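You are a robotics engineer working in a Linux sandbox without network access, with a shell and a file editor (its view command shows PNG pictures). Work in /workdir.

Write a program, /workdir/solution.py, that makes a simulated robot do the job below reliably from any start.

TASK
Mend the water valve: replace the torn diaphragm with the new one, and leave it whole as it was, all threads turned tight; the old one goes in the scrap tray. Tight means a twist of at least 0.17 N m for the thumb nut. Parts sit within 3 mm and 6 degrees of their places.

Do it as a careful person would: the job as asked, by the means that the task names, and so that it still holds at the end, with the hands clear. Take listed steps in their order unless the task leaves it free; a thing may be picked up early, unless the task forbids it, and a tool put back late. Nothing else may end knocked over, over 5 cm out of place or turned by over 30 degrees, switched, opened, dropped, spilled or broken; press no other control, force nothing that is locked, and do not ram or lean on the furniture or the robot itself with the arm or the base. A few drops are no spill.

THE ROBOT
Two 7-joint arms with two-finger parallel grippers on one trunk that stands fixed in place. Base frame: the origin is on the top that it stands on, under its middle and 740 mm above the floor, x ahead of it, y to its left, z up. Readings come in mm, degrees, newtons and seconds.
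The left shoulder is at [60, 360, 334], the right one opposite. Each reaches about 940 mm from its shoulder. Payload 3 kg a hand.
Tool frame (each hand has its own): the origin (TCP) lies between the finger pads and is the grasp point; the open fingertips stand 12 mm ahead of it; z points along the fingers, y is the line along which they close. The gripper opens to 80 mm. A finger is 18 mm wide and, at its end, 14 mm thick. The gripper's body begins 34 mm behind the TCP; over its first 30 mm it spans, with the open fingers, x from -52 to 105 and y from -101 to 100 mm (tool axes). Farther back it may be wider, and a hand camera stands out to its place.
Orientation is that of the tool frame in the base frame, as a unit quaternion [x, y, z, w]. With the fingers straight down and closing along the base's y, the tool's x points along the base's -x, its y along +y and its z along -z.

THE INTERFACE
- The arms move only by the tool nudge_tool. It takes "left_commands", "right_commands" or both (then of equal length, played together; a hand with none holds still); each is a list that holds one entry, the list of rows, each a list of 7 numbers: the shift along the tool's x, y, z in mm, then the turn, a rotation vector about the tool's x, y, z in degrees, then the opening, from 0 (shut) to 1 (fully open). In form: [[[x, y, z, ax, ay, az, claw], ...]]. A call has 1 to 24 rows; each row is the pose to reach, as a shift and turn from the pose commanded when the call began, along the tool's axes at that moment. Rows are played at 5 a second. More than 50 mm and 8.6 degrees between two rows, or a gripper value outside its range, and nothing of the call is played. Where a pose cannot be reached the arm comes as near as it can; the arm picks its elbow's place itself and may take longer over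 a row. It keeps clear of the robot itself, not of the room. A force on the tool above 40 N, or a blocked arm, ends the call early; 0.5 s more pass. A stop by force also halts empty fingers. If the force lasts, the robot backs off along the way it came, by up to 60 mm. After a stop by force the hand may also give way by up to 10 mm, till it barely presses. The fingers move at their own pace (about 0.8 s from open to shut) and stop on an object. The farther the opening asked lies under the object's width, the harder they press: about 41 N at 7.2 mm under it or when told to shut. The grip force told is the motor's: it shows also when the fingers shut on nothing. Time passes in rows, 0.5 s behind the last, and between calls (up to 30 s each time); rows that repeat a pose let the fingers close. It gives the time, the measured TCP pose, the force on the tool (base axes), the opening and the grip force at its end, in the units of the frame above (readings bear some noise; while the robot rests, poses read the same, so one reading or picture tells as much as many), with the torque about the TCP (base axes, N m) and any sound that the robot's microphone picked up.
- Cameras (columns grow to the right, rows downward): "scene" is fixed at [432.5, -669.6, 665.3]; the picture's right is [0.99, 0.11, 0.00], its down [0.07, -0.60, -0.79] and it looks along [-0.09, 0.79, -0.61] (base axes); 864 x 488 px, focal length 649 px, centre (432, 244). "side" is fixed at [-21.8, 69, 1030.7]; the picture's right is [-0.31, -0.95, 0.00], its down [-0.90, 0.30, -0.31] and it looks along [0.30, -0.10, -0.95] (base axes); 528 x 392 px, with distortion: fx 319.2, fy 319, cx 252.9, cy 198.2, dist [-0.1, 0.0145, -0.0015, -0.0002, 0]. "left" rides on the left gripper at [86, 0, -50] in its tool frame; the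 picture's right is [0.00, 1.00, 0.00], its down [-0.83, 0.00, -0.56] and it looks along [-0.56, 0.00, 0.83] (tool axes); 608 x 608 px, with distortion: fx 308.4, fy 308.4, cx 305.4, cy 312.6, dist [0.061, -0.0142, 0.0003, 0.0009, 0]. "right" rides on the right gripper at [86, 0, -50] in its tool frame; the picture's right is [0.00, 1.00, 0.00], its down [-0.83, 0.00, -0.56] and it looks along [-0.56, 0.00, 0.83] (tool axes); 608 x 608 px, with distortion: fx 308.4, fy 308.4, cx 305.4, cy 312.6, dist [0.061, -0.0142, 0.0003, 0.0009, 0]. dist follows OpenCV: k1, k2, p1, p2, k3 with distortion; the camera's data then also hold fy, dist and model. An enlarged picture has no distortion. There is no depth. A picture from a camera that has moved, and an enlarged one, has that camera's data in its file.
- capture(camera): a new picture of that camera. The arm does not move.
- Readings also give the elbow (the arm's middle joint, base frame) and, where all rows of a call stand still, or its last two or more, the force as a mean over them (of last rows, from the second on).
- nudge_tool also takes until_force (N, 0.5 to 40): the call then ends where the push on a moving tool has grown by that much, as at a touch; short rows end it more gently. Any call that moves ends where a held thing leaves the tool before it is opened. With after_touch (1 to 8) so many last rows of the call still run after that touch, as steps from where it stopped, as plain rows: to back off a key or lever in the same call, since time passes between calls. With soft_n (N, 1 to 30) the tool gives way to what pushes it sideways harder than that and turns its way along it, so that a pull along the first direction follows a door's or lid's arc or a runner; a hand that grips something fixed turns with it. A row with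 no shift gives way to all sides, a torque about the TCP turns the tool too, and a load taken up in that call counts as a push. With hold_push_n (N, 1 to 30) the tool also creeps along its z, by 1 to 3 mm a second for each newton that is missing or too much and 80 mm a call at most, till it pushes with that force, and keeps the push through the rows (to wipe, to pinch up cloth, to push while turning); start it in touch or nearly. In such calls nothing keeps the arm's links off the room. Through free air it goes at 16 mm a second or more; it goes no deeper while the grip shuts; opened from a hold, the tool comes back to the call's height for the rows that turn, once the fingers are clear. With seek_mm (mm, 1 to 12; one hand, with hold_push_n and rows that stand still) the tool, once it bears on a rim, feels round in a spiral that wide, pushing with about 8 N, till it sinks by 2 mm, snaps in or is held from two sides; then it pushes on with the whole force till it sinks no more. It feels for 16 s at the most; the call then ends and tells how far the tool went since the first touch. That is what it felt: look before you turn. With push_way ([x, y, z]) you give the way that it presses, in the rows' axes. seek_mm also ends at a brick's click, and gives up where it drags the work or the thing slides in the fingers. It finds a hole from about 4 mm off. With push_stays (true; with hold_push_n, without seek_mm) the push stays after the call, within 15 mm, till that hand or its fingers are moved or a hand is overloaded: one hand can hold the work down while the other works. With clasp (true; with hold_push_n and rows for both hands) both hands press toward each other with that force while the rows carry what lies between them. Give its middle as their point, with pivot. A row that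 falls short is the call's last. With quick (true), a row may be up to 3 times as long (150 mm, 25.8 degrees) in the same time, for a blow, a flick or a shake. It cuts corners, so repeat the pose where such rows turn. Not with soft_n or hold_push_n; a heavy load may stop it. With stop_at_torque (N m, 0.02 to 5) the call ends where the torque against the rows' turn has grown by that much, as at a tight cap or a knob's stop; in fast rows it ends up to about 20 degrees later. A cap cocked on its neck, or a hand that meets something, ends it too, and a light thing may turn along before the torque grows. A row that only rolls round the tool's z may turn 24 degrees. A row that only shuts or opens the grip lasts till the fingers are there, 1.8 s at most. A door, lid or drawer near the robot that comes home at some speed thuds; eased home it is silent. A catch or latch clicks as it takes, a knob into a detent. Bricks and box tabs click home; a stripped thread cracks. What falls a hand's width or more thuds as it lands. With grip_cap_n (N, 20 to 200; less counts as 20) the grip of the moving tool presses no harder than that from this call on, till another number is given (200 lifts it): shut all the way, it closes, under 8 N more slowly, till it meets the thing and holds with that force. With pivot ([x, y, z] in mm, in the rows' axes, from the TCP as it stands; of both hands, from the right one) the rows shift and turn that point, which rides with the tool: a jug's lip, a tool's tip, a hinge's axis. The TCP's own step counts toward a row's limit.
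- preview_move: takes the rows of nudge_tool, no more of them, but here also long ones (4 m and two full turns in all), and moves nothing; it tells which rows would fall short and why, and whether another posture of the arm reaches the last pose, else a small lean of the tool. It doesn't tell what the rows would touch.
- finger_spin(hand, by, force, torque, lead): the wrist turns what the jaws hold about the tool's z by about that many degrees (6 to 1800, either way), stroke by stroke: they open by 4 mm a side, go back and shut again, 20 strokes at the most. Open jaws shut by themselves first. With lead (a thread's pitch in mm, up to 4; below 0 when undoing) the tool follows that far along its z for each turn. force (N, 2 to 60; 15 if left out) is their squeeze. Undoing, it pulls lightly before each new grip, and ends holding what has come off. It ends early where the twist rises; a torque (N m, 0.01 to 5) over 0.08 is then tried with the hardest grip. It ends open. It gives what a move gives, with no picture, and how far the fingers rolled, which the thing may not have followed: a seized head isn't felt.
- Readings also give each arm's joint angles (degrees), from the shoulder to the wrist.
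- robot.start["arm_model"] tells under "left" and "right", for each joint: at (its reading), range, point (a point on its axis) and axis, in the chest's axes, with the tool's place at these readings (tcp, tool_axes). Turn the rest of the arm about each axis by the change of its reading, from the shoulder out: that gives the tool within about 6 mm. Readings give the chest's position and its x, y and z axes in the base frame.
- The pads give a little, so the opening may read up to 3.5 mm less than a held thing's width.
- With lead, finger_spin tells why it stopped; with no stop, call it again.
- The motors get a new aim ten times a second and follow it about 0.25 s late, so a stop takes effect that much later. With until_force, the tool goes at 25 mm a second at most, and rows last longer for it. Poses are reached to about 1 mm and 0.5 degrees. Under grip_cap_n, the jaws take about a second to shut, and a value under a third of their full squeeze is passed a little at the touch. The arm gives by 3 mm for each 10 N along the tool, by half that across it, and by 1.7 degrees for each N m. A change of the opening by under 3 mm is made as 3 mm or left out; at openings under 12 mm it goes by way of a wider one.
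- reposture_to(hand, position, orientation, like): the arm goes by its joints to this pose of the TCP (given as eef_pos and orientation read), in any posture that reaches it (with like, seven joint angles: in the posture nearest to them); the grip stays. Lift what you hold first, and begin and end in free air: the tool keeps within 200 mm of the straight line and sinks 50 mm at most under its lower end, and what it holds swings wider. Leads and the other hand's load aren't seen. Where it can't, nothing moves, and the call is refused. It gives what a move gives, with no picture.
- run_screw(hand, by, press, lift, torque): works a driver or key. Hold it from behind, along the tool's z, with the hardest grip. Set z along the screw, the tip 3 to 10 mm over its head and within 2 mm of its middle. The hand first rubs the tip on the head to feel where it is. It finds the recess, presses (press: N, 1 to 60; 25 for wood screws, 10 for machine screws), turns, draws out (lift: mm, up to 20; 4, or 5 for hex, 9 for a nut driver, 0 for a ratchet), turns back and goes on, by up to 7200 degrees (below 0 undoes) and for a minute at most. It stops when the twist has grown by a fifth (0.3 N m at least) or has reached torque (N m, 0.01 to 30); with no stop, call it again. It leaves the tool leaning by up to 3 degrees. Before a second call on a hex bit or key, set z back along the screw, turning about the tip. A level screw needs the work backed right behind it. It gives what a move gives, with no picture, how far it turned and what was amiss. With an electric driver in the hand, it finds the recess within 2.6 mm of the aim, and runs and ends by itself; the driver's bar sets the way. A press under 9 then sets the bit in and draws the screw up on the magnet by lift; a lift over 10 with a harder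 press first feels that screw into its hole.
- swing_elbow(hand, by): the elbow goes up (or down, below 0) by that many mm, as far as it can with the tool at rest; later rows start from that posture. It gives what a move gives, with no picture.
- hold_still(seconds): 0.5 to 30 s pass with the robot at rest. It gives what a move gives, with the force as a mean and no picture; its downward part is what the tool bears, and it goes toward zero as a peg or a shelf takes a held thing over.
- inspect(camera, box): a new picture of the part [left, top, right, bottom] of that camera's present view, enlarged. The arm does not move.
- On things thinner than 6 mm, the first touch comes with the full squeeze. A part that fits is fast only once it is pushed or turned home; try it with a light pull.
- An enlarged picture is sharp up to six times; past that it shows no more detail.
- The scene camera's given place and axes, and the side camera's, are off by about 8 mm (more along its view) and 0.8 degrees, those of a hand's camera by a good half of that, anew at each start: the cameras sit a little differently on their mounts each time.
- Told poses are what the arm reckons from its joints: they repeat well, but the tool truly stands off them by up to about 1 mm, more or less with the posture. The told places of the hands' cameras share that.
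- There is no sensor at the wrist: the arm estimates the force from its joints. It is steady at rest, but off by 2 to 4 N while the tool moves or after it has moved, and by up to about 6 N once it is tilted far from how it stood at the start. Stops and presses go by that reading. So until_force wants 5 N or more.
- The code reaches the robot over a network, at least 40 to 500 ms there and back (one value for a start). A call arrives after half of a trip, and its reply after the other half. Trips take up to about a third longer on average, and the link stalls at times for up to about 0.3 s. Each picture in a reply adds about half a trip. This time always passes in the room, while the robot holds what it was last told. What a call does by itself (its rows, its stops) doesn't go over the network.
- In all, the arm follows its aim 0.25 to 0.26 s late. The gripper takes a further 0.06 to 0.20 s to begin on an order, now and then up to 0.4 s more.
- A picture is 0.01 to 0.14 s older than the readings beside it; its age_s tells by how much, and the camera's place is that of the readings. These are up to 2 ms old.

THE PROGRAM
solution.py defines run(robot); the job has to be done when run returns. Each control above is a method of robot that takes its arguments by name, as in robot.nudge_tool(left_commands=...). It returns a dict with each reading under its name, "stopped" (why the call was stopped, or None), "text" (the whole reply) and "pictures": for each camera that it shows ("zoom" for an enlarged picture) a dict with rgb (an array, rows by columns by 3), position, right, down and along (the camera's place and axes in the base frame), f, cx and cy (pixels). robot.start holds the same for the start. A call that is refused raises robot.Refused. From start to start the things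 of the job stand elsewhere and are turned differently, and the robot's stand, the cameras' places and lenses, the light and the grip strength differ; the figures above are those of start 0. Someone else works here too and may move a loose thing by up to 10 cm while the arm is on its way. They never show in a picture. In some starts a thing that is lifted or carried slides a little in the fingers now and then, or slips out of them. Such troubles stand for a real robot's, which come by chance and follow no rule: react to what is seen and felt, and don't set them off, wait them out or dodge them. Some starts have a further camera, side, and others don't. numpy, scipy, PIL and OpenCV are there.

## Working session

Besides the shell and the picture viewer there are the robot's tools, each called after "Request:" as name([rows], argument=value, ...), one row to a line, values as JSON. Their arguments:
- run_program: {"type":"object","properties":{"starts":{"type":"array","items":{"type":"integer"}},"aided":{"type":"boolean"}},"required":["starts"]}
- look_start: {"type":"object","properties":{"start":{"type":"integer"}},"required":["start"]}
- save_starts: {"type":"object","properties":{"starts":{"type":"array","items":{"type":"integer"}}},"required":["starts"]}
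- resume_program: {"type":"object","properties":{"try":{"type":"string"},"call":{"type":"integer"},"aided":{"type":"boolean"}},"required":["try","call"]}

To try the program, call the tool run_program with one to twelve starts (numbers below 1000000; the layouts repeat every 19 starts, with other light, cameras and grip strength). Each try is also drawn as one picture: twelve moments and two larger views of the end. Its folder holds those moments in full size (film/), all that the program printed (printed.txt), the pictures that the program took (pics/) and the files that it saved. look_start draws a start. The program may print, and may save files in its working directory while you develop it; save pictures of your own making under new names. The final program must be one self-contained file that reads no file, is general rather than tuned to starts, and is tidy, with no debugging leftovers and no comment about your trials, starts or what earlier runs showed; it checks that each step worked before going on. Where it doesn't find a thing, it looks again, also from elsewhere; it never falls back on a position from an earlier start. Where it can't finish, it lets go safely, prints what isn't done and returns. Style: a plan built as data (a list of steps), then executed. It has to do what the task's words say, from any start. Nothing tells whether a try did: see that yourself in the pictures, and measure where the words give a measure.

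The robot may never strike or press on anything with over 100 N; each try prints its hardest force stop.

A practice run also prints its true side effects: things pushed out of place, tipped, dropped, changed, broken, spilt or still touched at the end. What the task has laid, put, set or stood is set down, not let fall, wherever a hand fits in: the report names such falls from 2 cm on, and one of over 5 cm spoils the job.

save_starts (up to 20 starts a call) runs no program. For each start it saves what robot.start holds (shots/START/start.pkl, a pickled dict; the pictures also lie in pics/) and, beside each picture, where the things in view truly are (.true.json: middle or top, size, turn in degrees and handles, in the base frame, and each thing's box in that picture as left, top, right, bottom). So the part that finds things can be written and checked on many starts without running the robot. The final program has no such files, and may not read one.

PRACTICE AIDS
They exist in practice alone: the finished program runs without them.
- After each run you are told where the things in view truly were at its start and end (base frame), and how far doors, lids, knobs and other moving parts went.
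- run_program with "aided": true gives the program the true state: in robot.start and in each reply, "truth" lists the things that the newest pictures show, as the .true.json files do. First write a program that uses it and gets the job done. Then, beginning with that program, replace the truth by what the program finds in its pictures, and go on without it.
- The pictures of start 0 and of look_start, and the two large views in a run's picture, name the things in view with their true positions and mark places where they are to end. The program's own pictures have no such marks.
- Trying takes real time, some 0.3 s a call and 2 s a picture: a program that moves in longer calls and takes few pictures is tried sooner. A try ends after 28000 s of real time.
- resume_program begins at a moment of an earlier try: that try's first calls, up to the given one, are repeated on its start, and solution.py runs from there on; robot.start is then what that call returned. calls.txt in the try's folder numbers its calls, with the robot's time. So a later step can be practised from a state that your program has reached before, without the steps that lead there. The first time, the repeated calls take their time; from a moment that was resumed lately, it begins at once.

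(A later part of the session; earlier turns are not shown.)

```bash
cd /workdir && cat src/30_vision.py
```

```text
# ---------------------------------------------------------------- seeing

TINTS = {"red": (0, 18, 0.4), "orange": (24, 14, 0.4), "brass": (45, 20, 0.3),
         "blue": (217, 30, 0.25)}  # hue, how far from it, least saturation
DIRECTIONS = 8    # edges are sorted into this many directions
COARSE = 4        # pixels to a cell of a depth map
GOOD = 0.5        # share of a thing's outline that has to be found in a picture


class View:
    """A picture of a hand camera. The mount is the camera's true pose in its told frame."""

    def __init__(self, picture, mount, white, blockers):
        self.told = pose(picture["position"])
        axes = np.array([picture["right"], picture["down"], picture["along"]]).T
        self.told[:3, :3] = Rotation.from_matrix(axes).as_matrix()
        self.mount, self.blockers = mount, blockers
        self.focal = np.array([picture["f"], picture.get("fy", picture["f"])])
        self.principal = np.array([picture["cx"], picture["cy"]]) - 0.5
        self.distortion = np.array(picture.get("dist", np.zeros(5)), float)
        image = picture["rgb"] / white
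        self.image = cv2.GaussianBlur((image * (115 / image.mean())).astype(np.float32), (0, 0), 0.8)
        self.size = np.array(self.image.shape[1::-1])

    @property
    def pose(self):
        return self.told @ self.mount

    @property
    def eye(self):
        return self.pose[:3, 3]

    def scale(self, point):
        """Pixels to a millimetre at a point."""
        return self.focal[0] / length(point - self.eye)

    def project(self, points):
        """Pixels and depths of points."""
        local = apply(inverse(self.pose), points)
        depth = np.maximum(local[..., 2], 1e-3)
        x, y = np.clip(local[..., 0] / depth, -3, 3), np.clip(local[..., 1] / depth, -3, 3)
        if self.distortion.any():
            k1, k2, p1, p2, k3 = self.distortion
            r = np.minimum(x * x + y * y, 2.2)
            gain = 1 + r * (k1 + r * (k2 + r * k3)) + 2 * p1 * y + 2 * p2 * x
            x, y = x * gain + p2 * r, y * gain + p1 * r
        return np.stack([x, y], -1) * self.focal + self.principal, depth

    def normals(self, points, tangents):
        along = unit(self.project(points + 0.1 * tangents)[0] - self.project(points)[0])
        return along[:, ::-1] * (-1, 1)

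    def depth_map(self, things):
        """Depth of the nearest of these things, or of the hand's own fingers, over the picture."""
        columns, rows = self.size // COARSE
        pixels = (grid(range(rows), range(columns))[:, ::-1] + 0.5) * COARSE
        flat = cv2.undistortPoints(((pixels - self.principal) / self.focal)[None], np.eye(3), self.distortion)
        ways = np.c_[flat.reshape(-1, 2), np.ones(len(pixels))] @ self.pose[:3, :3].T
        depths, directions = np.full(len(ways), np.inf), unit(ways)
        for thing in things:
            near = length(np.cross(directions, thing.centre - self.eye)) < thing.radius
            depths[near] = np.minimum(depths[near], thing.entry(thing.pose, self.eye, ways[near]))
        return depths.reshape(rows, columns)

    @cached_property
    def gradients(self):
        return [cv2.Sobel(self.image, cv2.CV_32F, dx, 1 - dx) / 8 for dx in (1, 0)]

    @cached_property
    def grain(self):
        """The gradient that noise alone gives."""
        return max(0.35, np.percentile(np.hypot(*map(length, self.gradients))[::3, ::3], 35))

    def tinted(self, tint):
        hue, saturation, _ = cv2.split(cv2.cvtColor(self.image + 4, cv2.COLOR_RGB2HSV))
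        if tint == "grey":
            return saturation < 0.3
        middle, width, least = TINTS[tint]
        return (np.abs((hue - middle + 180) % 360 - 180) < width) & (saturation > least)

    def edges(self, tint):
        """Edge pixels that border on a tint, and the direction bin of every pixel."""
        strongest = np.hypot(*self.gradients).argmax(2)[..., None]
        dx, dy = (np.take_along_axis(gradient, strongest, 2)[..., 0] for gradient in self.gradients)
        found = cv2.Canny((dx * 50).astype(np.int16), (dy * 50).astype(np.int16),
                          50 * (0.6 + self.grain), 50 * (1.5 + 2 * self.grain), L2gradient=True) > 0
        return found & self.near_tint(tint), direction_bin(dx, dy)

    def near_tint(self, tint):
        if tint is None:
            return np.ones(self.image.shape[:2], bool)
        return cv2.dilate(self.tinted(tint).astype(np.uint8), np.ones((7, 7), np.uint8)) > 0


def direction_bin(dx, dy):
    return np.round(np.arctan2(dy, dx) / np.pi * DIRECTIONS).astype(int) % DIRECTIONS


@dataclass
class Sighting:
    pose: np.ndarray
    support: float = 0.0   # share of the edges in view that lie on edges of the picture
    in_view: float = 0.0   # share of the outline that is in view

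    @property
    def merit(self):
        return self.support * min(1.0, 0.4 + 1.5 * self.in_view)

    def __lt__(self, other):
        return self.merit < other.merit


class Finder:
    """Finds one thing in some views, given the other things that may hide it."""

    def __init__(self, thing, views, others):
        self.thing, self.views, self.others = thing, views, others
        self.depths = {view: view.depth_map(others + view.blockers) for view in views}
        self.tints = {view: view.near_tint(thing.tint) for view in views}

    def visible(self, view, points):
        """Whole pixels of points, and which of them are in the picture and not hidden."""
        pixels, depth = view.project(points)
        inside = ((pixels > 3) & (pixels < view.size - 5)).all(-1)
        x, y = np.moveaxis(np.where(inside[..., None], pixels + 0.5, 0).astype(int), -1, 0)
        front = self.depths[view][y // COARSE, x // COARSE]
        return x, y, inside & (depth * (1 - 6 / view.focal[0]) - 3 < front)

    @cached_property
    def fresh_edges(self):
        """For each view the edges of the thing's tint, by direction, that no other thing accounts for."""
        result = {}
        for view in self.views:
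            found, direction = view.edges(self.thing.tint)
            known = np.zeros((DIRECTIONS,) + found.shape, np.uint8)
            for other in self.others:
                points, tangents = other.outline(other.pose, view.eye, max(0.5, 2.5 / view.scale(other.centre)))
                x, y, shown = self.visible(view, points)
                for shift in (-1, 0, 1):
                    bins = (direction_bin(*view.normals(points, tangents).T) + shift) % DIRECTIONS
                    known[bins[shown], y[shown], x[shown]] = 1
            result[view] = np.array([found & (direction == index) & ~cv2.dilate(layer, np.ones((5, 5))).astype(bool)
                                     for index, layer in enumerate(known)])
        return result

    @cached_property
    def edge_distances(self):
        return {view: np.array([cv2.distanceTransform((~layer).astype(np.uint8), cv2.DIST_L2, 3)
                                for layer in edges | np.roll(edges, 1, 0) | np.roll(edges, -1, 0)])
                for view, edges in self.fresh_edges.items()}

    def likely_centres(self, centres, count):
        """Those centres round which all views show fresh edges in all directions."""
        total, weight = np.zeros(len(centres)), np.full(len(centres), 0.5)
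        for view, edges in self.fresh_edges.items():
            x, y, shown = self.visible(view, centres)
            reach = (0.9 * self.thing.radius * view.scale(centres) + 2).astype(int)
            (x0, x1), (y0, y1) = (np.clip([at - reach, at + reach], 0, size) for at, size in zip((x, y), view.size))
            for layer in edges:
                sums = cv2.integral(layer.astype(np.uint8))
                inside = sums[y1, x1] - sums[y0, x1] - sums[y1, x0] + sums[y0, x0]
                total += shown * np.tanh(inside / (0.6 * reach)) / DIRECTIONS
            weight += shown
        return centres[np.argsort(-total / weight)[:count]]

    def rank(self, centres, turns, step, count):
        """The best distinct poses among all that put the thing's middle at a centre with one of the turns."""
        thing = self.thing
        hits, tries = np.zeros((2, len(turns), len(centres)))
        cells = np.unique(np.round((centres - centres.mean(0))[:, :2] / max(110, thing.radius)), axis=0,
                          return_inverse=True)[1].ravel()
        for cell, (index, turn), view in itertools.product(np.unique(cells), enumerate(turns), self.views):
            members = cells == cell
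            middle = centres[members].mean(0)
            points, tangents = thing.outline(pose(middle) @ turn @ pose(-thing.middle), view.eye, thing.radius / 5)
            x, y, shown = self.visible(view, centres[members, None] + (points - middle))
            gaps = self.edge_distances[view][direction_bin(*view.normals(points, tangents).T), y, x]
            hits[index, members] += (shown / (1 + (gaps / max(1.5, 0.7 * step * view.scale(middle))) ** 2)).sum(1)
            tries[index, members] += 0.75 * shown.sum(1) + 0.25 * len(points)
        scores, best = hits / (tries + 1), []
        rotations = np.array(turns)[:, :3, :3].reshape(-1, 9)
        while len(best) < count and scores.max() > 0:
            index, place = np.unravel_index(scores.argmax(), scores.shape)
            best.append(pose(centres[place]) @ turns[index] @ pose(-thing.middle))
            alike = length(rotations - rotations[index]) < 0.6
            scores[np.ix_(alike, length(centres - centres[place]) < 2.5 * step)] = 0
        return best

    def match(self, view, at, reach):
        """Pairs the outline at a pose with the picture's edges within reach (pixels) of it."""
        scale = view.scale(apply(at, self.thing.middle))
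        points, tangents = self.thing.outline(at, view.eye, max(self.thing.radius / 40, 4 / scale))
        x, y, shown = self.visible(view, points)
        points, tangents, tinted = points[shown], tangents[shown], self.tints[view][y[shown], x[shown]]
        if not len(points):
            return points, np.zeros((0, 2)), np.zeros(0), np.zeros(0), len(shown)
        normals, offsets = view.normals(points, tangents), span(reach + 1, 0.5)
        along = normals[:, ::-1] * (1, -1)
        probes = view.project(points)[0][:, None] + offsets[:, None] * normals[:, None]
        dx, dy = (sum(cv2.remap(gradient, (probes + shift * along[:, None]).astype(np.float32), None, cv2.INTER_CUBIC)
                      for shift in (-1, 1)) / 2 for gradient in view.gradients)
        across, lengthwise = (length(dx * way[:, :1, None] + dy * way[:, 1:, None]) for way in (normals, along))
        before, here, after = across[:, :-2], across[:, 1:-1], across[:, 2:]
        peaks = (here > before) & (here >= after) & (here > 0.5 + 1.3 * view.grain) & (here > 2 * lengthwise[:, 1:-1])
        strength = peaks * here / (here + 2 + 2 * view.grain) * tinted[:, None]
        pick = np.arange(len(points)), (strength * np.exp(-(offsets[1:-1] / reach) ** 2)).argmax(1)
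        bend = np.minimum(before[pick] - 2 * here[pick] + after[pick], -1e-6)
        gaps = offsets[1:-1][pick[1]] + np.clip(0.25 * (before[pick] - after[pick]) / bend, -0.5, 0.5)
        return points, normals, gaps, strength[pick], len(shown)

    def fit(self, start, spread, reach, prior=None):
        """Draws a pose onto the edges, from reach (mm) away.

        The spread tells how far (mm, degrees; own axes) the thing may plausibly be from the prior pose.
        """
        prior = start if prior is None else prior
        at, stiffness = start, np.diag(1 / np.square(np.array(spread, float)))
        for share in (1, 0.7, 0.45, 0.25, 0.12, 0, 0):
            offset = inverse(prior) @ at
            matrix, pull = stiffness.copy(), -stiffness @ np.r_[offset[:3, 3], turn_of(offset)]
            on_edge = shown = total = 0
            for view in self.views:
                scale = view.scale(apply(at, self.thing.middle))
                pixels = max(2.0, 0.4 * scale, share * reach * scale)
                points, normals, gaps, strength, count = self.match(view, at, pixels)
                levers = np.radians(points - at[:3, 3])
                shifts = [0 * points + axis for axis in at[:3, :3].T] + [np.cross(axis, levers) for axis in at[:3, :3].T]
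                slopes = ((view.project(points + 0.1 * np.array(shifts))[0] - view.project(points)[0]) * normals).sum(2) * 10
                weights = strength / (1 + (gaps / (0.3 * pixels)) ** 2) ** 2 / (0.3 * pixels) ** 2 / 4
                matrix += slopes * weights @ slopes.T
                pull += slopes @ (weights * gaps)
                on_edge += ((strength > 0) & (np.abs(gaps) < 0.5 * pixels)).sum()
                shown, total = shown + len(points), total + count
            change = np.linalg.solve(matrix, pull)
            at = at @ pose(change[:3], change[3:])
        return Sighting(at, on_edge / (shown + 3), shown / (total + 1))

    def near(self, guess, reach, spread, yaws=(0,), rise=0.0):
        """The best sighting within reach (mm) beside a guess, and within rise above or below it."""
        step = min(reach / 4, self.thing.radius / 12)
        centres = apply(guess, self.thing.middle) + grid(span(reach, step), span(reach, step), span(rise, step))
        if len(centres) > 3000:
            centres = self.likely_centres(centres, 3000)
        turns = [moved(guess, -guess[:3, 3], (0, 0, yaw)) for yaw in yaws]
        starts = self.rank(centres, turns, step, 4 if reach < 25 else 10)
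        best = max((self.fit(start, spread, 1.5 * step) for start in starts), default=Sighting(guess))
        if step > 2.5:
            best = max(best, self.near(best.pose, step, spread, span(3 * (len(yaws) > 1), 1.5), min(rise, step)))
        return best


def solve_mount(told, seen):
    """The camera's mount and the valve's pose from its told poses and the valve as seen from each; and the misfit."""
    first = told[0] @ seen[0]

    def errors(x):
        mount, at = pose(x[:3], x[3:6]), first @ pose(x[6:9], x[9:])
        offsets = [inverse(at) @ camera @ mount @ valve for camera, valve in zip(told, seen)]
        return np.concatenate([offset[:3, 3] for offset in offsets] + [turn_of(offset) for offset in offsets]
                              + [x[:3] / 30, x[3:6] / 2, [10 * (at[2, 3] - RIM_HEIGHT)]])

    x = least_squares(errors, np.zeros(12), loss="soft_l1", f_scale=0.5).x
    return pose(x[:3], x[3:6]), first @ pose(x[6:9], x[9:]), length(errors(x)[:3 * len(told)]) / len(told) ** 0.5
```

```bash
cd /workdir && cat src/40_arm.py src/50_bench.py
```

```text
# ---------------------------------------------------------------- an arm with its hand and camera

FULL_OPENING = 80.0
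CRUISE = 345.0        # at this height of the TCP a hand clears all that stands on the table
REACH = (335, 780)    # from the shoulder, seen from above: nearer, the arm folds up
WRIST = Cylinder(52, -60, 115).skin(25)
JOINT_MARGINS = np.array([10, 10, 10, 5, 10, 8, 20])


class Arm:
    def __init__(self, robot, name):
        self.robot, self.name = robot, name
        self.load = self.grip = None  # the part in the fingers, and its pose in the tool frame
        self.load_width = 0.0
        self.read(robot.start)
        self.opening = min(self.width, FULL_OPENING)
        model, picture = robot.start["arm_model"][name], robot.start["pictures"][name]
        chest = pose(robot.start["chest position"])
        chest[:3, :3] = np.transpose(robot.start["chest axes"])
        self.axes, self.points = unit(model["axis"] @ chest[:3, :3].T), apply(chest, model["point"])
        self.ranges, self.shoulder = np.array(model["range"]), self.points[0]
        self.first_joints, self.first_pose = self.joints, self.pose
        self.mount, self.white = pose(), None
        self.first_view = View(picture, self.mount, 128, [])

    # ------------------------------------------------------------ kinematics

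    def links(self, joints):
        """How each link has moved since the start, at these joint angles."""
        turns = [pose(point, axis * angle) @ pose(-point)
                 for axis, point, angle in zip(self.axes, self.points, joints - self.first_joints)]
        return np.array(list(itertools.accumulate(turns, np.matmul)))

    def tool_at(self, joints):
        return self.links(joints)[-1] @ self.first_pose

    def wrist_at(self, joints):
        """Points on the wrist's housing, which bulges on the side that faces the other arm."""
        inward = -np.sign(self.shoulder[1]) * self.axes[5]
        frame = pose(self.points[5])
        frame[:3, :3] = np.c_[np.cross(self.axes[4], inward), self.axes[4], inward]
        return apply(self.links(joints)[4] @ frame, WRIST)

    def posture(self, tool):
        """The joint angles that reach a tool pose with the elbow up, or None."""
        joints = np.array([0.0, 0, 0, 120, 0, 60, 0])
        upright = np.diag([0, 0, 0.02, 0, 0.01, 0, 0])
        for _ in range(25):
            links = self.links(joints)
            at = links[-1] @ self.first_pose
            axes = np.einsum("nij,nj->ni", links[:, :3, :3], self.axes)
            levers = at[:3, 3] - [apply(link, point) for link, point in zip(links, self.points)]
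            slopes = np.c_[np.radians(np.cross(axes, levers)), 5 * axes].T
            error = np.r_[tool[:3, 3] - at[:3, 3], 5 * turn_of(tool @ inverse(at))]
            change = np.linalg.lstsq(np.vstack([slopes, upright]), np.r_[error, -upright @ joints], rcond=None)[0]
            joints += change * min(1, 40 / (np.abs(change).max() + 1e-9))
            if length(error) < 0.5 and np.abs(change).max() < 1:
                middle = self.ranges[6].mean()
                joints[6] = middle + (joints[6] - middle + 180) % 360 - 180
                room = np.minimum(joints - self.ranges[:, 0], self.ranges[:, 1] - joints)
                return joints if (room > JOINT_MARGINS).all() else None
        return None

    def ease(self, point):
        """How far a point lies inside the ring that the arm works in."""
        distance = length(point[:2] - self.shoulder[:2])
        return min(distance - REACH[0], REACH[1] - distance)

    # ------------------------------------------------------------ moving

    def read(self, reply):
        self.pose = pose(reply[self.name + "_eef_pos"])
        self.pose[:3, :3] = Rotation.from_quat(reply[self.name + "_orientation"]).as_matrix()
        self.joints, self.width = np.array(reply[self.name + "_joint angles"]), reply[self.name + "_width"]
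        self.twist = -self.pose[:3, 2] @ reply[self.name + "_ft_torque"]
        if self.load:
            self.load.pose = self.pose @ self.grip
            if self.width < self.load_width - 5:
                part, self.load = self.load, None
                part.sure = False
                raise Setback(f"the {part.name} slipped out of the fingers")
        return reply["stopped"]

    def play(self, rows, **options):
        """Plays rows of shift and turn, and tells why they were stopped, if they were."""
        rows = [[*map(float, row), self.opening / FULL_OPENING] for row in rows]
        return self.read(self.robot.nudge_tool(**{self.name + "_commands": [rows]}, **options))

    def rows_to(self, path):
        rows, last = [], np.zeros(3)
        for step in inverse(self.pose) @ np.array(path):
            turn = turn_of(step)
            last = min(turn, turn - 360 * unit(turn), key=lambda same: length(same - last))
            rows.append(np.r_[step[:3, 3], last])
        return rows

    def can_follow(self, path):
        rows = [[*map(float, row), 1.0] for row in self.rows_to(path[::-1 - len(path) // 24][::-1])]
        return "every row is in reach" in self.robot.preview_move(**{self.name + "_commands": [rows]})["text"]

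    def follow(self, waypoints, pace):
        """Goes through free air; the pace is in mm a row."""
        while waypoints:
            path = [step for start, goal in zip([self.pose] + waypoints, waypoints)
                    for step in between(start, goal, pace)]
            if self.play(self.rows_to(path[:24])):
                raise Setback(f"the {self.name} arm was stopped on its way")
            waypoints = path[24:]

    def settle(self, goal, pace=10):
        """Goes straight to a pose and trims what is left."""
        for _ in range(4):
            error = inverse(self.pose) @ goal
            if length(error[:3, 3]) < 0.35 and length(turn_of(error)) < 0.5:
                break
            self.follow([goal], pace)

    def feel(self, goal, force=6):
        """Goes slowly toward a pose, and tells whether it met something."""
        pace = max(2.5, length(goal[:3, 3] - self.pose[:3, 3]) / 23)
        return bool(self.play(self.rows_to(between(self.pose, goal, pace)), until_force=force))

    def press(self, way, seek):
        """Presses lightly along a way; the tool gives way sideways, or feels round as wide as seek (mm)."""
        options = {"seek_mm": seek + 1} if seek else {"soft_n": 2}
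        self.play(np.zeros((10, 6)), hold_push_n=8, push_way=(way @ self.pose[:3, :3]).tolist(), **options)

    def open_to(self, opening, **options):
        self.opening = min(opening, FULL_OPENING)
        self.play(np.zeros((1, 6)), **options)

    def roll(self, angle, opening, sink=0.0, pace=23.5, **options):
        """Sets the fingers, then rolls round the tool's axis while sinking along it."""
        self.opening = opening
        return self.play(np.outer(steps(0, 1, pace / max(abs(angle), 1)), [0, 0, sink, 0, 0, angle]), **options)

    @property
    def wound(self):
        """How far the tool is rolled from the middle of the wrist's range."""
        return np.sign(self.axes[6] @ self.first_pose[:3, 2]) * (self.joints[6] - self.ranges[6].mean())

    def wind(self, angle, opening):
        if self.roll(angle - self.wound, opening):
            raise Setback(f"the {self.name} wrist was stopped")

    def swing_to(self, tool):
        """Goes by the joints, through free air, and ends with the elbow up."""
        self.read(self.robot.reposture_to(hand=self.name, position=tool[:3, 3].tolist(),
                                          orientation=Rotation.from_matrix(tool[:3, :3]).as_quat().tolist(),
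                                          like=self.posture(tool).tolist()))

    def rest(self):
        side = np.sign(self.shoulder[1])
        self.follow([raised(self.pose, max(0, CRUISE - self.pose[2, 3]))], 40)
        self.swing_to(hand_down((self.shoulder[0] + 250, self.shoulder[1] + side * 170, CRUISE), -side * 90))

    # ------------------------------------------------------------ the camera

    def view(self, centre=None, radius=None):
        """A new picture: the whole view, or enlarged round a point."""
        if centre is None or self.white is None:
            picture = self.robot.capture(camera=self.name)["pictures"][self.name]
            if self.white is None:
                table = picture["rgb"][:len(picture["rgb"]) // 4]
                self.white = np.median(table.reshape(-1, 3), axis=0)
        if centre is not None:
            point, size = apply(self.first_pose @ inverse(self.pose), centre), self.first_view.size
            half = int(np.clip(1.1 * radius * self.first_view.scale(point), size.min() / 12, size.min() / 2))
            middle = np.clip(self.first_view.project(point)[0].astype(int), half, size - half)
            box = np.r_[middle - half, middle + half].tolist()
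            picture = self.robot.inspect(camera=self.name, box=box)["pictures"]["zoom"]
        return View(picture, self.mount, self.white, [Thing("hand", fingers(self.width) + [HAND_BODY], pose=self.pose)])


# ---------------------------------------------------------------- what is where, and getting about

# How far a thing may be from where it is expected: mm along and degrees about its own axes.
STANDING = (20, 20, 0.2, 0.1, 0.1, 10)
SEATED = (3, 3, 1, 0.5, 0.5, 2)
HELD = (2, 2, 2, 2, 2, 4)
UNSURE = (20, 20, 10, 2, 2, 10)

WORK_CENTRE = np.array([280.0, 0.0, 0.0])  # of the part of the table that both arms reach
SLACK = 11                                 # the fingers open by this much more than a part is wide


class Bench:
    """The things and the arms. One arm works at a time while the other rests aside."""

    def __init__(self, robot):
        self.arms = {name: Arm(robot, name) for name in ("left", "right")}
        self.arm = None
        self.mast, self.trunk = mast(), robot_body([arm.shoulder for arm in self.arms.values()])
        self.body, self.frame = valve_body(), valve_frame()
        self.parts = [valve_cover(), thumb_nut("first nut", -STUD_Y), thumb_nut("second nut", STUD_Y), push_plate(),
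                      diaphragm("torn diaphragm", "grey", True), diaphragm("new diaphragm", "red", False)]
        self.things = [self.body, self.frame, leaflet(), scrap_tray()] + self.parts

    def others(self, *left_out):
        return [thing for thing in self.things if thing.sure and thing not in left_out]

    @property
    def valve(self):
        return Group([self.body] + [part for part in self.parts if part.seated])

    # ------------------------------------------------------------ moving

    def use(self, arm):
        if arm is not self.arm:
            if self.arm:
                self.withdraw()
            self.arm = arm
            arm.swing_to(hand_down(WORK_CENTRE + CRUISE * UP))

    def withdraw(self):
        self.travel(hand_down(WORK_CENTRE + CRUISE * UP))
        self.arm.rest()
        self.arm = None

    def best_arm(self, *points):
        """The arm that reaches all the points most easily, or else the first of them."""
        def merit(arm):
            ease = min(arm.ease(point) for point in points)
            return (ease > 0, min(ease, 60) if ease > 0 else arm.ease(points[0]), arm is self.arm)
        return max(self.arms.values(), key=merit)

    def has_room(self, tool, width, part, margin):
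        """Whether the arm reaches a pose, and the hand can come down on it from above."""
        tips, palm, others = apply(tool, finger_points(width)), apply(tool, PALM), self.others(part)
        if (tips[:, 2].min() < 1.5 or palm[:, 2].min() < 5 or self.trunk.distance(palm).min() < margin
                or headroom(tips, others, 1.5) < 0 or headroom(palm, others, margin) < 0):
            return False
        joints = self.arm.posture(tool)
        if joints is None:
            return False
        wrist = self.arm.wrist_at(joints)
        return min(wrist[:, 2].min() - 15, headroom(wrist, others, 15), self.mast.distance(wrist).min() - 20) > 0

    def route(self, goal):
        """Waypoints up, across and down to a pose, no higher than need be; None if the robot is in the way."""
        arm, last = self.arm, self.arm.posture(goal)
        if last is None:
            return None
        hub = arm.posture(hand_down(WORK_CENTRE + 130 * UP))
        hand = np.vstack([PALM, finger_points(round(arm.width))] + ([apply(arm.grip, arm.load.skin)] if arm.load else []))
        for vias in ([], [np.r_[hub[:6], arm.joints[6]], np.r_[hub[:6], last[6]]]):
            corners, track = [arm.joints] + vias + [last], [arm.pose]
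            for start, end in zip(corners, corners[1:]):
                track += [arm.tool_at(start + share * (end - start))
                          for share in steps(0, 1, 7 / (np.abs(end - start).max() + 1))[1:]]
            track[-1] = goal
            samples = [step for start, end in zip(track, track[1:]) for step in between(start, end, 20)]
            height = max(arm.pose[2, 3], goal[2, 3],
                         *(step[2, 3] - headroom(apply(step, hand), self.others(arm.load), 10) for step in samples))
            track, samples = ([raised(step, height - step[2, 3]) for step in poses] for poses in (track, samples))
            if all(self.trunk.distance(apply(step, PALM)).min() > 4 for step in samples):
                return track + [goal]
        return None

    def travel(self, goal, beyond=()):
        """Goes to a pose if the arm can get there, and on through the poses beyond. Tells whether it went."""
        route = self.route(goal)
        if route is None or not self.arm.can_follow(route + list(beyond)):
            return False
        self.arm.follow(route, 20 if self.arm.load else 40)
        return True

    # ------------------------------------------------------------ looking

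    def find(self, thing, views, reach, spread, least=GOOD, **search):
        """Looks for a thing round its believed pose, and notes where it is. Tells whether it was seen."""
        finder = Finder(thing, views, self.others(*thing.members) + [self.trunk])
        return self.note(thing, finder.near(thing.pose, reach, spread, **search), least)

    def note(self, thing, sighting, least):
        if sighting.merit < least:
            return False
        for member, offset in thing.members.items():
            member.pose, member.sure = sighting.pose @ offset, True
        if thing is self.arm.load:
            self.arm.grip = inverse(self.arm.pose) @ thing.pose
        return True

    def close_view(self, thing):
        return self.arm.view(apply(thing.pose, thing.middle), min(thing.radius, 65) + 10)

    def look(self, thing):
        """Takes a close look at a thing that should be where it is believed to be."""
        views = [self.close_view(thing)]
        if thing is self.arm.load:
            return self.find(thing, views, 5, HELD, rise=5, yaws=(-6, 0, 6) if thing.keyed else (0,))
        if thing.pose[2, 3] > 20:
            return self.find(thing, views, 5, SEATED, rise=2)
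        return self.find(thing, views, 9, STANDING)

    def sweep(self, centre, height):
        """Yields wide views of a place on the table from one side after another."""
        for yaw in (0, -30, 45, 110, 180, -110):
            lookout = hand_down(centre * (1, 1, 0) + height * UP, yaw)
            if self.has_room(lookout, 80, None, 15) and self.travel(lookout):
                yield self.arm.view()
```

```bash
cd /workdir && cat src/60_job.py; cat dev/harness.py dev/build.py
```

```text
# ---------------------------------------------------------------- the steps of the job

STROKE = 258.0   # degrees that the wrist turns a nut at a time
TIGHT = 0.28     # N m that a nut is brought to, well over the 0.17 that it must have


class Job(Bench):
    def clear_hands(self):
        if self.arm:
            self.withdraw()
        for arm in self.arms.values():
            arm.rest()

    # ------------------------------------------------------------ getting to know the scene

    def find_valve(self):
        self.use(self.best_arm(WORK_CENTRE))
        self.body.pose, self.frame.pose = pose(WORK_CENTRE + RIM_HEIGHT * UP), pose(WORK_CENTRE)
        for part in self.parts:
            part.pose = self.body.pose @ pose(part.seat)
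        for view in self.sweep(WORK_CENTRE, CRUISE):
            if self.find(Group([*self.valve.members, self.frame]), [view], 260, UNSURE, yaws=span(85, 10)):
                return
        raise Failure("the valve was not found")

    def calibrate(self, arm):
        """Finds how a hand's camera sits on its mount, from views of the valve from all round."""
        self.use(arm)
        centre = self.body.pose[:3, 3] * (1, 1, 0)
        centre += max(0, 15 - arm.ease(centre)) * unit((centre - arm.shoulder) * (1, 1, 0))
        views, seen = [], []
        self.travel(hand_down(centre + 130 * UP))
        for angle in span(130, 65)[::1 if arm.wound < 0 else -1]:
            arm.wind(angle, FULL_OPENING)
            view = self.close_view(self.valve)
            if self.find(self.valve, [view], 20 if len(views) < 3 else 6, UNSURE, rise=10):
                views.append(view)
                seen.append(inverse(view.pose) @ self.body.pose)
                arm.mount, at, misfit = solve_mount([view.told for view in views], seen)
                self.note(self.valve, Sighting(at), 0)
        if len(views) < 4 or misfit > 1.0:
            raise Setback(f"the views of the {arm.name} camera do not agree")
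        self.frame.pose = pose(at[:3, 3] * (1, 1, 0), yaw_of(at) * UP)

    def survey(self, *things):
        views = []
        for view in self.sweep(WORK_CENTRE - (60, 0, 0), CRUISE):
            views.append(view)
            for thing in things:
                if len(views) > 1 and not thing.sure:
                    thing.pose = pose(WORK_CENTRE + (1.5 * thing.radius, 0, 0))
                    self.find(thing, views[-3:], 420, STANDING, least=0.6, yaws=thing.yaws)
            if all(thing.sure for thing in things):
                return
        raise Failure("not found: " + ", ".join(thing.name for thing in things if not thing.sure))

    def search(self, part):
        raise Failure(f"the {part.name} was not found")

    # ------------------------------------------------------------ picking up and setting down

    def awkwardness(self, tool):
        """Small for a hand that is square to the valve, so that it sees both studs, and need not turn far."""
        return 3 * abs(tool[:3, 0] @ self.body.pose[:3, 1]) + length(turn_of(inverse(self.arm.pose) @ tool)) / 180

    def approach(self, part, choices):
        """Goes to the hover pose of the first choice (hover, tool, width) that has room, and gives that choice."""
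        for margin, (hover, tool, width) in itertools.product((12, 5), choices):
            if all(self.has_room(at, width + SLACK, part, margin) for at in (tool, hover)) and self.travel(hover, [tool]):
                return hover, tool, width
        return None

    def enclose(self, part, goal=None):
        """Brings the open fingers round a part, and gives its width between them."""
        if not part.sure:
            self.search(part)
        self.use(self.best_arm(part.centre, part.centre if goal is None else goal))
        holds = [(lean, part.pose @ pose(turn=spin * UP) @ tool, width)
                 for lean, tool, width in part.holds() for spin in range(0, 360, 15)]
        holds = sorted((hold for hold in holds if hold[1][2, 2] < -0.5), key=lambda hold: hold[0] + self.awkwardness(hold[1]))
        choice = self.approach(part, [(tool @ pose(-40 * UP), tool, width) for _, tool, width in holds])
        if choice is None:
            raise Failure(f"there is no room to grip the {part.name}")
        hold, width = inverse(part.pose) @ choice[1], choice[2]
        if part.seated:
            self.look(self.valve)
        if not self.look(part):
            part.sure = part.seated
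            raise Setback(f"the {part.name} is not where it was")
        self.arm.open_to(width + SLACK)
        self.arm.follow([part.pose @ hold @ pose(-30 * UP)], 10)
        if self.arm.feel(part.pose @ hold, force=10):
            self.back_off()
            raise Setback(f"the fingers met something on their way to the {part.name}")
        self.arm.settle(part.pose @ hold)
        return width

    def grip(self, part, width):
        arm = self.arm
        arm.open_to(0)
        if not width - 4.5 < arm.width < width + 2:
            arm.open_to(width + SLACK)
            self.back_off()
            raise Setback(f"the fingers missed the {part.name}")
        arm.load, arm.load_width, arm.grip = part, arm.width, inverse(arm.pose) @ part.pose
        part.seated = False

    def pick(self, part, goal=None):
        if self.arm.load is not part:
            self.grip(part, self.enclose(part, goal))
            lift = part.lead_in + 4 if part.pose[2, 3] > 20 else 12
            if self.arm.feel(raised(self.arm.pose, lift), force=15):
                raise Failure(f"the {part.name} is stuck")

    def back_off(self):
        self.arm.follow([self.arm.pose @ pose(-40 * UP)], 15)

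    def let_go(self):
        self.arm.load = None
        self.arm.open_to(self.arm.width + SLACK)
        self.back_off()

    def free_spots(self, part, goal):
        """Poses on the bare table with room for the part and for fingers round it, the nearest first."""
        turn = pose(turn=yaw_of(self.body.pose) * UP)
        spots = WORK_CENTRE + grid(span(200, 12), span(400, 12), [0])
        footprint = apply(turn, part.skin[::len(part.skin) // 60]) * (1, 1, 0) + 2 * UP
        for thing in self.others(part) + [self.trunk]:
            spots = spots[thing.distance(spots[:, None] + footprint).min(1) > (32 if thing in self.parts else 18)]
        arms = [self.arm, self.best_arm(goal)]
        spots = [spot for spot in spots if all(arm.ease(spot) > 15 for arm in arms)]
        return [moved(turn, spot) for spot in sorted(spots, key=lambda spot: length(spot - part.centre))]

    def ways_down(self, part, spot):
        """Tool poses that set the held part down on a spot, as upright as the hand allows."""
        tool = spot @ inverse(self.arm.grip)
        for tilt in range(0, 180, 3):
            at = moved(spot, turn=tilt * unit(np.cross(UP, tool[:3, 2])))
            at = raised(at, spot[2, 3] - apply(at, part.skin)[:, 2].min())
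            if apply(at @ inverse(self.arm.grip), PALM)[:, 2].min() > 6:
                break
        tools = [moved(at, turn=yaw * UP) @ inverse(self.arm.grip) for yaw in part.free_yaws]
        return sorted(tools, key=self.awkwardness)

    def set_down(self, part, spots):
        """Sets the held part down on the first spot that the hand can serve. Tells whether there was one."""
        width = round(self.arm.width)
        choice = self.approach(part, [(raised(tool, 12), tool, width) for spot in spots for tool in self.ways_down(part, spot)])
        if choice is None:
            return False
        self.arm.feel(raised(choice[1], -8))
        self.let_go()
        part.sure = self.look(part)
        if not part.sure:
            self.search(part)
        return True

    def set_aside(self, part, goal=None):
        self.pick(part)
        if not self.set_down(part, self.free_spots(part, self.body.centre if goal is None else goal)[:300:5]):
            raise Failure(f"there is no free place for the {part.name}")

    def scrap(self, part, tray):
        self.pick(part, tray.centre)
        if not self.set_down(part, [raised(tray.pose, TRAY_FLOOR)]):
            self.set_aside(part, tray.centre)
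        x, y, z = apply(inverse(tray.pose), part.centre)
        if abs(x) > 35 or abs(y) > 25 or z > 25:
            raise Setback(f"the {part.name} is not in the {tray.name} yet")

    # ------------------------------------------------------------ fitting parts

    def offset(self, part):
        """The part's pose as seen from its place in the whole valve."""
        return inverse(self.body.pose @ pose(part.seat)) @ part.pose

    def line_up(self, part, mate):
        """Brings the held part to just over its place, as the pictures show both."""
        for _ in range(3):
            for thing in [self.valve, part] + [mate] * (mate is not self.body):
                self.look(thing)
            shift = np.zeros(3) if mate is self.body else apply(self.offset(mate), 2 * mate.middle) * (1, 1, 0)
            spin = 0 if part.keyed else yaw_of(self.offset(part))
            goal = self.body.pose @ pose(part.seat + shift + (part.lead_in + 3) * UP, spin * UP)
            miss = length(goal[:3, 3] - part.pose[:3, 3])
            self.arm.settle(goal @ inverse(self.arm.grip))
            if miss < 1.2:
                break

    def fit(self, part, mate):
        self.pick(part, self.body.centre)
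        arm = self.arm
        tools = sorted((self.body.pose @ pose(part.seat, yaw * UP) @ inverse(arm.grip) for yaw in part.free_yaws),
                       key=self.awkwardness)
        if not self.approach(part, [(raised(tool, part.lead_in + 13), tool, round(arm.width)) for tool in tools]):
            self.set_aside(part)
            raise Setback(f"the {part.name} has to be gripped anew")
        for attempt in range(4):
            self.line_up(part, mate)
            over, down = arm.pose, -self.body.pose[:3, 2]
            arm.feel(moved(over, (part.lead_in + 6 - part.thread) * down))
            if self.offset(part)[2, 3] > part.thread + 1.5:
                arm.press(down, seek=attempt)
            if self.offset(part)[2, 3] < part.thread + 1.5:
                break
            arm.follow([over], 5)
        else:
            self.set_aside(part)
            raise Setback(f"the {part.name} does not go home")
        self.let_go()
        self.look(self.valve)
        part.sure = self.look(part)
        offset = self.offset(part)
        part.seated = part.sure and length(offset[:3, 3] - part.thread * UP) < 2.5 and tilt_of(offset) < 3
        if not part.seated:
            raise Setback(f"the {part.name} does not sit in its place")

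    # ------------------------------------------------------------ the thumb nuts

    def turn_nut(self, nut, way, strokes, squeeze):
        """Turns a nut down (way 1) or up (way -1) stroke by stroke, and ends with the fingers open round it."""
        arm, opening = self.arm, nut.hold[1] + SLACK
        for _ in range(strokes):
            arm.wind(-way * STROKE / 2, opening)
            if arm.roll(way * STROKE, nut.hold[1] - squeeze, sink=way * PITCH * STROKE / 360):
                break
        arm.open_to(opening)

    def unscrew(self, nut):
        if not nut.seated:
            return
        width = self.enclose(nut)
        arm = self.arm
        left = nut.thread - self.offset(nut)[2, 3]
        self.turn_nut(nut, -1, max(2, round(left / PITCH * 360 / STROKE + 1)), 9)
        self.grip(nut, width)
        low = arm.pose
        stuck = arm.feel(raised(low, 5), force=8)
        self.look(self.valve)
        self.look(nut)
        if stuck or self.offset(nut)[2, 3] < nut.thread + 2.5:
            arm.follow([low], 5)
            self.let_go()
            nut.seated = True
            raise Setback(f"the {nut.name} is still on its thread")

    def tighten(self, nut):
        width = self.enclose(nut)
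        arm = self.arm
        self.turn_nut(nut, 1, int((self.offset(nut)[2, 3] - 0.7) / PITCH * 360 / STROKE), 9)
        for _ in range(4):
            arm.wind(-STROKE / 2, width + SLACK)
            if arm.roll(184, width - 9, sink=0.5 * PITCH, pace=8, stop_at_torque=TIGHT):
                break
        self.let_go()
        self.look(self.valve)
        self.look(nut)


PLAN = [
    (Job.clear_hands,),
    (Job.find_valve,),
    (Job.calibrate, "left"),
    (Job.calibrate, "right"),
    (Job.survey, "leaflet", "scrap tray", "new diaphragm"),
    (Job.unscrew, "first nut"),
    (Job.set_aside, "first nut"),
    (Job.unscrew, "second nut"),
    (Job.set_aside, "second nut"),
    (Job.set_aside, "cover"),
    (Job.set_aside, "push plate"),
    (Job.scrap, "torn diaphragm", "scrap tray"),
    (Job.fit, "new diaphragm", "valve body"),
    (Job.fit, "push plate", "new diaphragm"),
    (Job.fit, "cover", "valve body"),
    (Job.fit, "first nut", "valve body"),
    (Job.tighten, "first nut"),
    (Job.fit, "second nut", "valve body"),
    (Job.tighten, "second nut"),
    (Job.clear_hands,),
]
ATTEMPTS = 6


def describe(step):
    return " ".join([step[0].__name__.replace("_", " "), *step[1:2]])


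def take_step(job, step):
    named = {item.name: item for item in [*job.things, *job.arms.values()]}
    for _ in range(ATTEMPTS):
        try:
            return step[0](job, *(named[name] for name in step[1:]))
        except Setback as setback:
            print(f"{describe(step)}: {setback}")
    raise Failure("too many setbacks")


def run(robot):
    job = Job(robot)
    for index, step in enumerate(PLAN):
        try:
            take_step(job, step)
        except (Failure, robot.Refused) as failure:
            print(f"Stopped: {failure}. Not done: {'; '.join(map(describe, PLAN[index:]))}.")
            return
    print("The valve is mended.")

# ======== dev harness
import time as _t, pickle as _p, base64 as _b, traceback as _tb
np.set_printoptions(precision=2,suppress=True,linewidth=220)
def ps(T): return f"{T[:3,3]} {turn_of(T)}"
class _R:
    def __init__(s,r): s.r=r; s.n=0; s.t=0; s.w=_t.time(); s.Refused=r.Refused; s.start=r.start; s.truth=None
    def __getattr__(s,name):
        def call(**kw):
            out=getattr(s.r,name)(**kw); s.n+=1; s.t=out.get('time_s',s.t); s.truth=out.get('truth') or s.truth
            h='left' if 'left_commands' in kw or kw.get('hand')=='left' else 'right'
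            o={k:v for k,v in kw.items() if 'commands' not in k and k not in('like','orientation','position','push_way')}
            rows=kw.get(h+'_commands',[[[0]]])[0]
            if name=='preview_move':
                if 'every row' not in out['text']: print(f'   #{s.n} preview',out['text'][:400].replace('\n',' '))
            elif h+'_eef_pos' in out:
                R=Rotation.from_quat(out[h+'_orientation']).as_matrix()
                print(f"   #{s.n} t{s.t} {name[:5]} {h[0]} n{len(rows)} {np.round(rows[-1],1).tolist()} {o or ''} -> {out[h+'_eef_pos']} yaw {np.degrees(np.arctan2(-R[1,0],-R[0,0])):.1f} lean {np.degrees(np.arccos(min(1,-R[2,2]))):.1f} w {out[h+'_width']} g {out[h+'_grip_force']} F {out[h+'_contact_force']} Tz {out[h+'_ft_torque'][2]} q {np.round(out[h+'_joint angles']).astype(int).tolist()} {(out['stopped'] or '')[:60]}",*[l for l in out['text'].split('\n') if not l.startswith(('left_','right_','chest','time_s','stopped'))])
            return out
        return call
_run=run
def run(robot):
    R=_R(robot); LOG=[]
    near=Finder.near
    def mynear(f,guess,*a,**k):
        t=_t.time(); f.depth=getattr(f,'depth',0)+1; s=near(f,guess,*a,**k); f.depth-=1
        if f.depth: return s
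        print(f'  see#{R.n} {f.thing.name}{"*" if isinstance(f.thing,Group) else ""}: {ps(s.pose)} moved {s.pose[:3,3]-guess[:3,3]} sup {s.support:.2f} view {s.in_view:.2f} merit {s.merit:.2f} ({_t.time()-t:.1f}s)')
        return s
    Finder.near=mynear
    view=Arm.view
    def myview(a,*x):
        v=view(a,*x)
        LOG.append(dict(n=R.n,arm=a.name,pose=a.pose,width=a.width,mount=a.mount,white=a.white,load=a.load and a.load.name,things={t.name:(t.pose,t.sure,getattr(t,'seated',None)) for t in J[0].things},zoom=bool(x)))
        _p.dump(LOG,open('views.pkl','wb'))
        return v
    Arm.view=myview
    J=[]; init=Job.__init__
    def myinit(j,r):
        if RESUME:
            st=_p.loads(_b.b64decode(RESUME)); now=robot.start; R.start=st['start']; R.n=st['n']
            for p in R.start['pictures'].values(): p['rgb']=np.zeros((608,608,3),np.uint8)
        init(j,r); J.append(j)
        if RESUME:
            N={t.name:t for t in j.things}
            for t in j.things: t.pose,t.sure,t.seated=st['things'][t.name]
            for k,a in j.arms.items():
                a.__dict__.update(st['arms'][k]); a.load=N.get(a.load); a.read(now)
            j.arm=j.arms.get(st['arm']); j.__dict__.update(st.get('more',{})); del PLAN[:st['step']]; K[0]=st['step']
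        if STOP: del PLAN[STOP-K[0]:]
    Job.__init__=myinit
    global take_step
    ts=take_step; K=[0]
    def take_step(j,step):
        print(f'== STEP {K[0]} {describe(step)} call {R.n} t {R.t} wall {_t.time()-R.w:.0f}')
        start={k:v for k,v in R.start.items() if k!='pictures'}; start['pictures']={h:{k:v for k,v in R.start['pictures'][h].items() if k!='rgb'} for h in('left','right')}
        _p.dump(dict(start=start,n=R.n,step=K[0],arm=j.arm and j.arm.name,things={t.name:(t.pose,t.sure,getattr(t,'seated',None)) for t in j.things},
            arms={k:dict(load=a.load and a.load.name,grip=a.grip,load_width=a.load_width,opening=a.opening,mount=a.mount,white=a.white) for k,a in j.arms.items()}),open(f'state{K[0]}.pkl','wb'))
        K[0]+=1
        return ts(j,step)
    try: _run(R)
    except Exception: print(_tb.format_exc())
    print(f'END call {R.n} t {R.t} wall {_t.time()-R.w:.0f}'); print('\n'*0+' '*1500+f'last step {K[0]-1}')
import sys,glob,base64,pickle
src=''.join(open(f).read() for f in sorted(glob.glob('/workdir/src/*.py')))
a=dict(x.split('=') for x in sys.argv[1:] if '=' in x)
if 'clean' not in sys.argv:
    res=None
    if 'state' in a:
        raw=open(a['state'],'rb').read(); res=base64.b64encode(raw).decode(); print('resume at call',pickle.loads(raw)['n'])
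    src+=f'\nRESUME={res!r}\nSTOP={a.get("stop",0)}\n'+(open(a['extra']).read() if 'extra' in a else '')+open('/workdir/dev/harness.py').read()
open('/workdir/solution.py','w').write(src); compile(src,'s','exec'); print(src.count('\n'),'lines')
```

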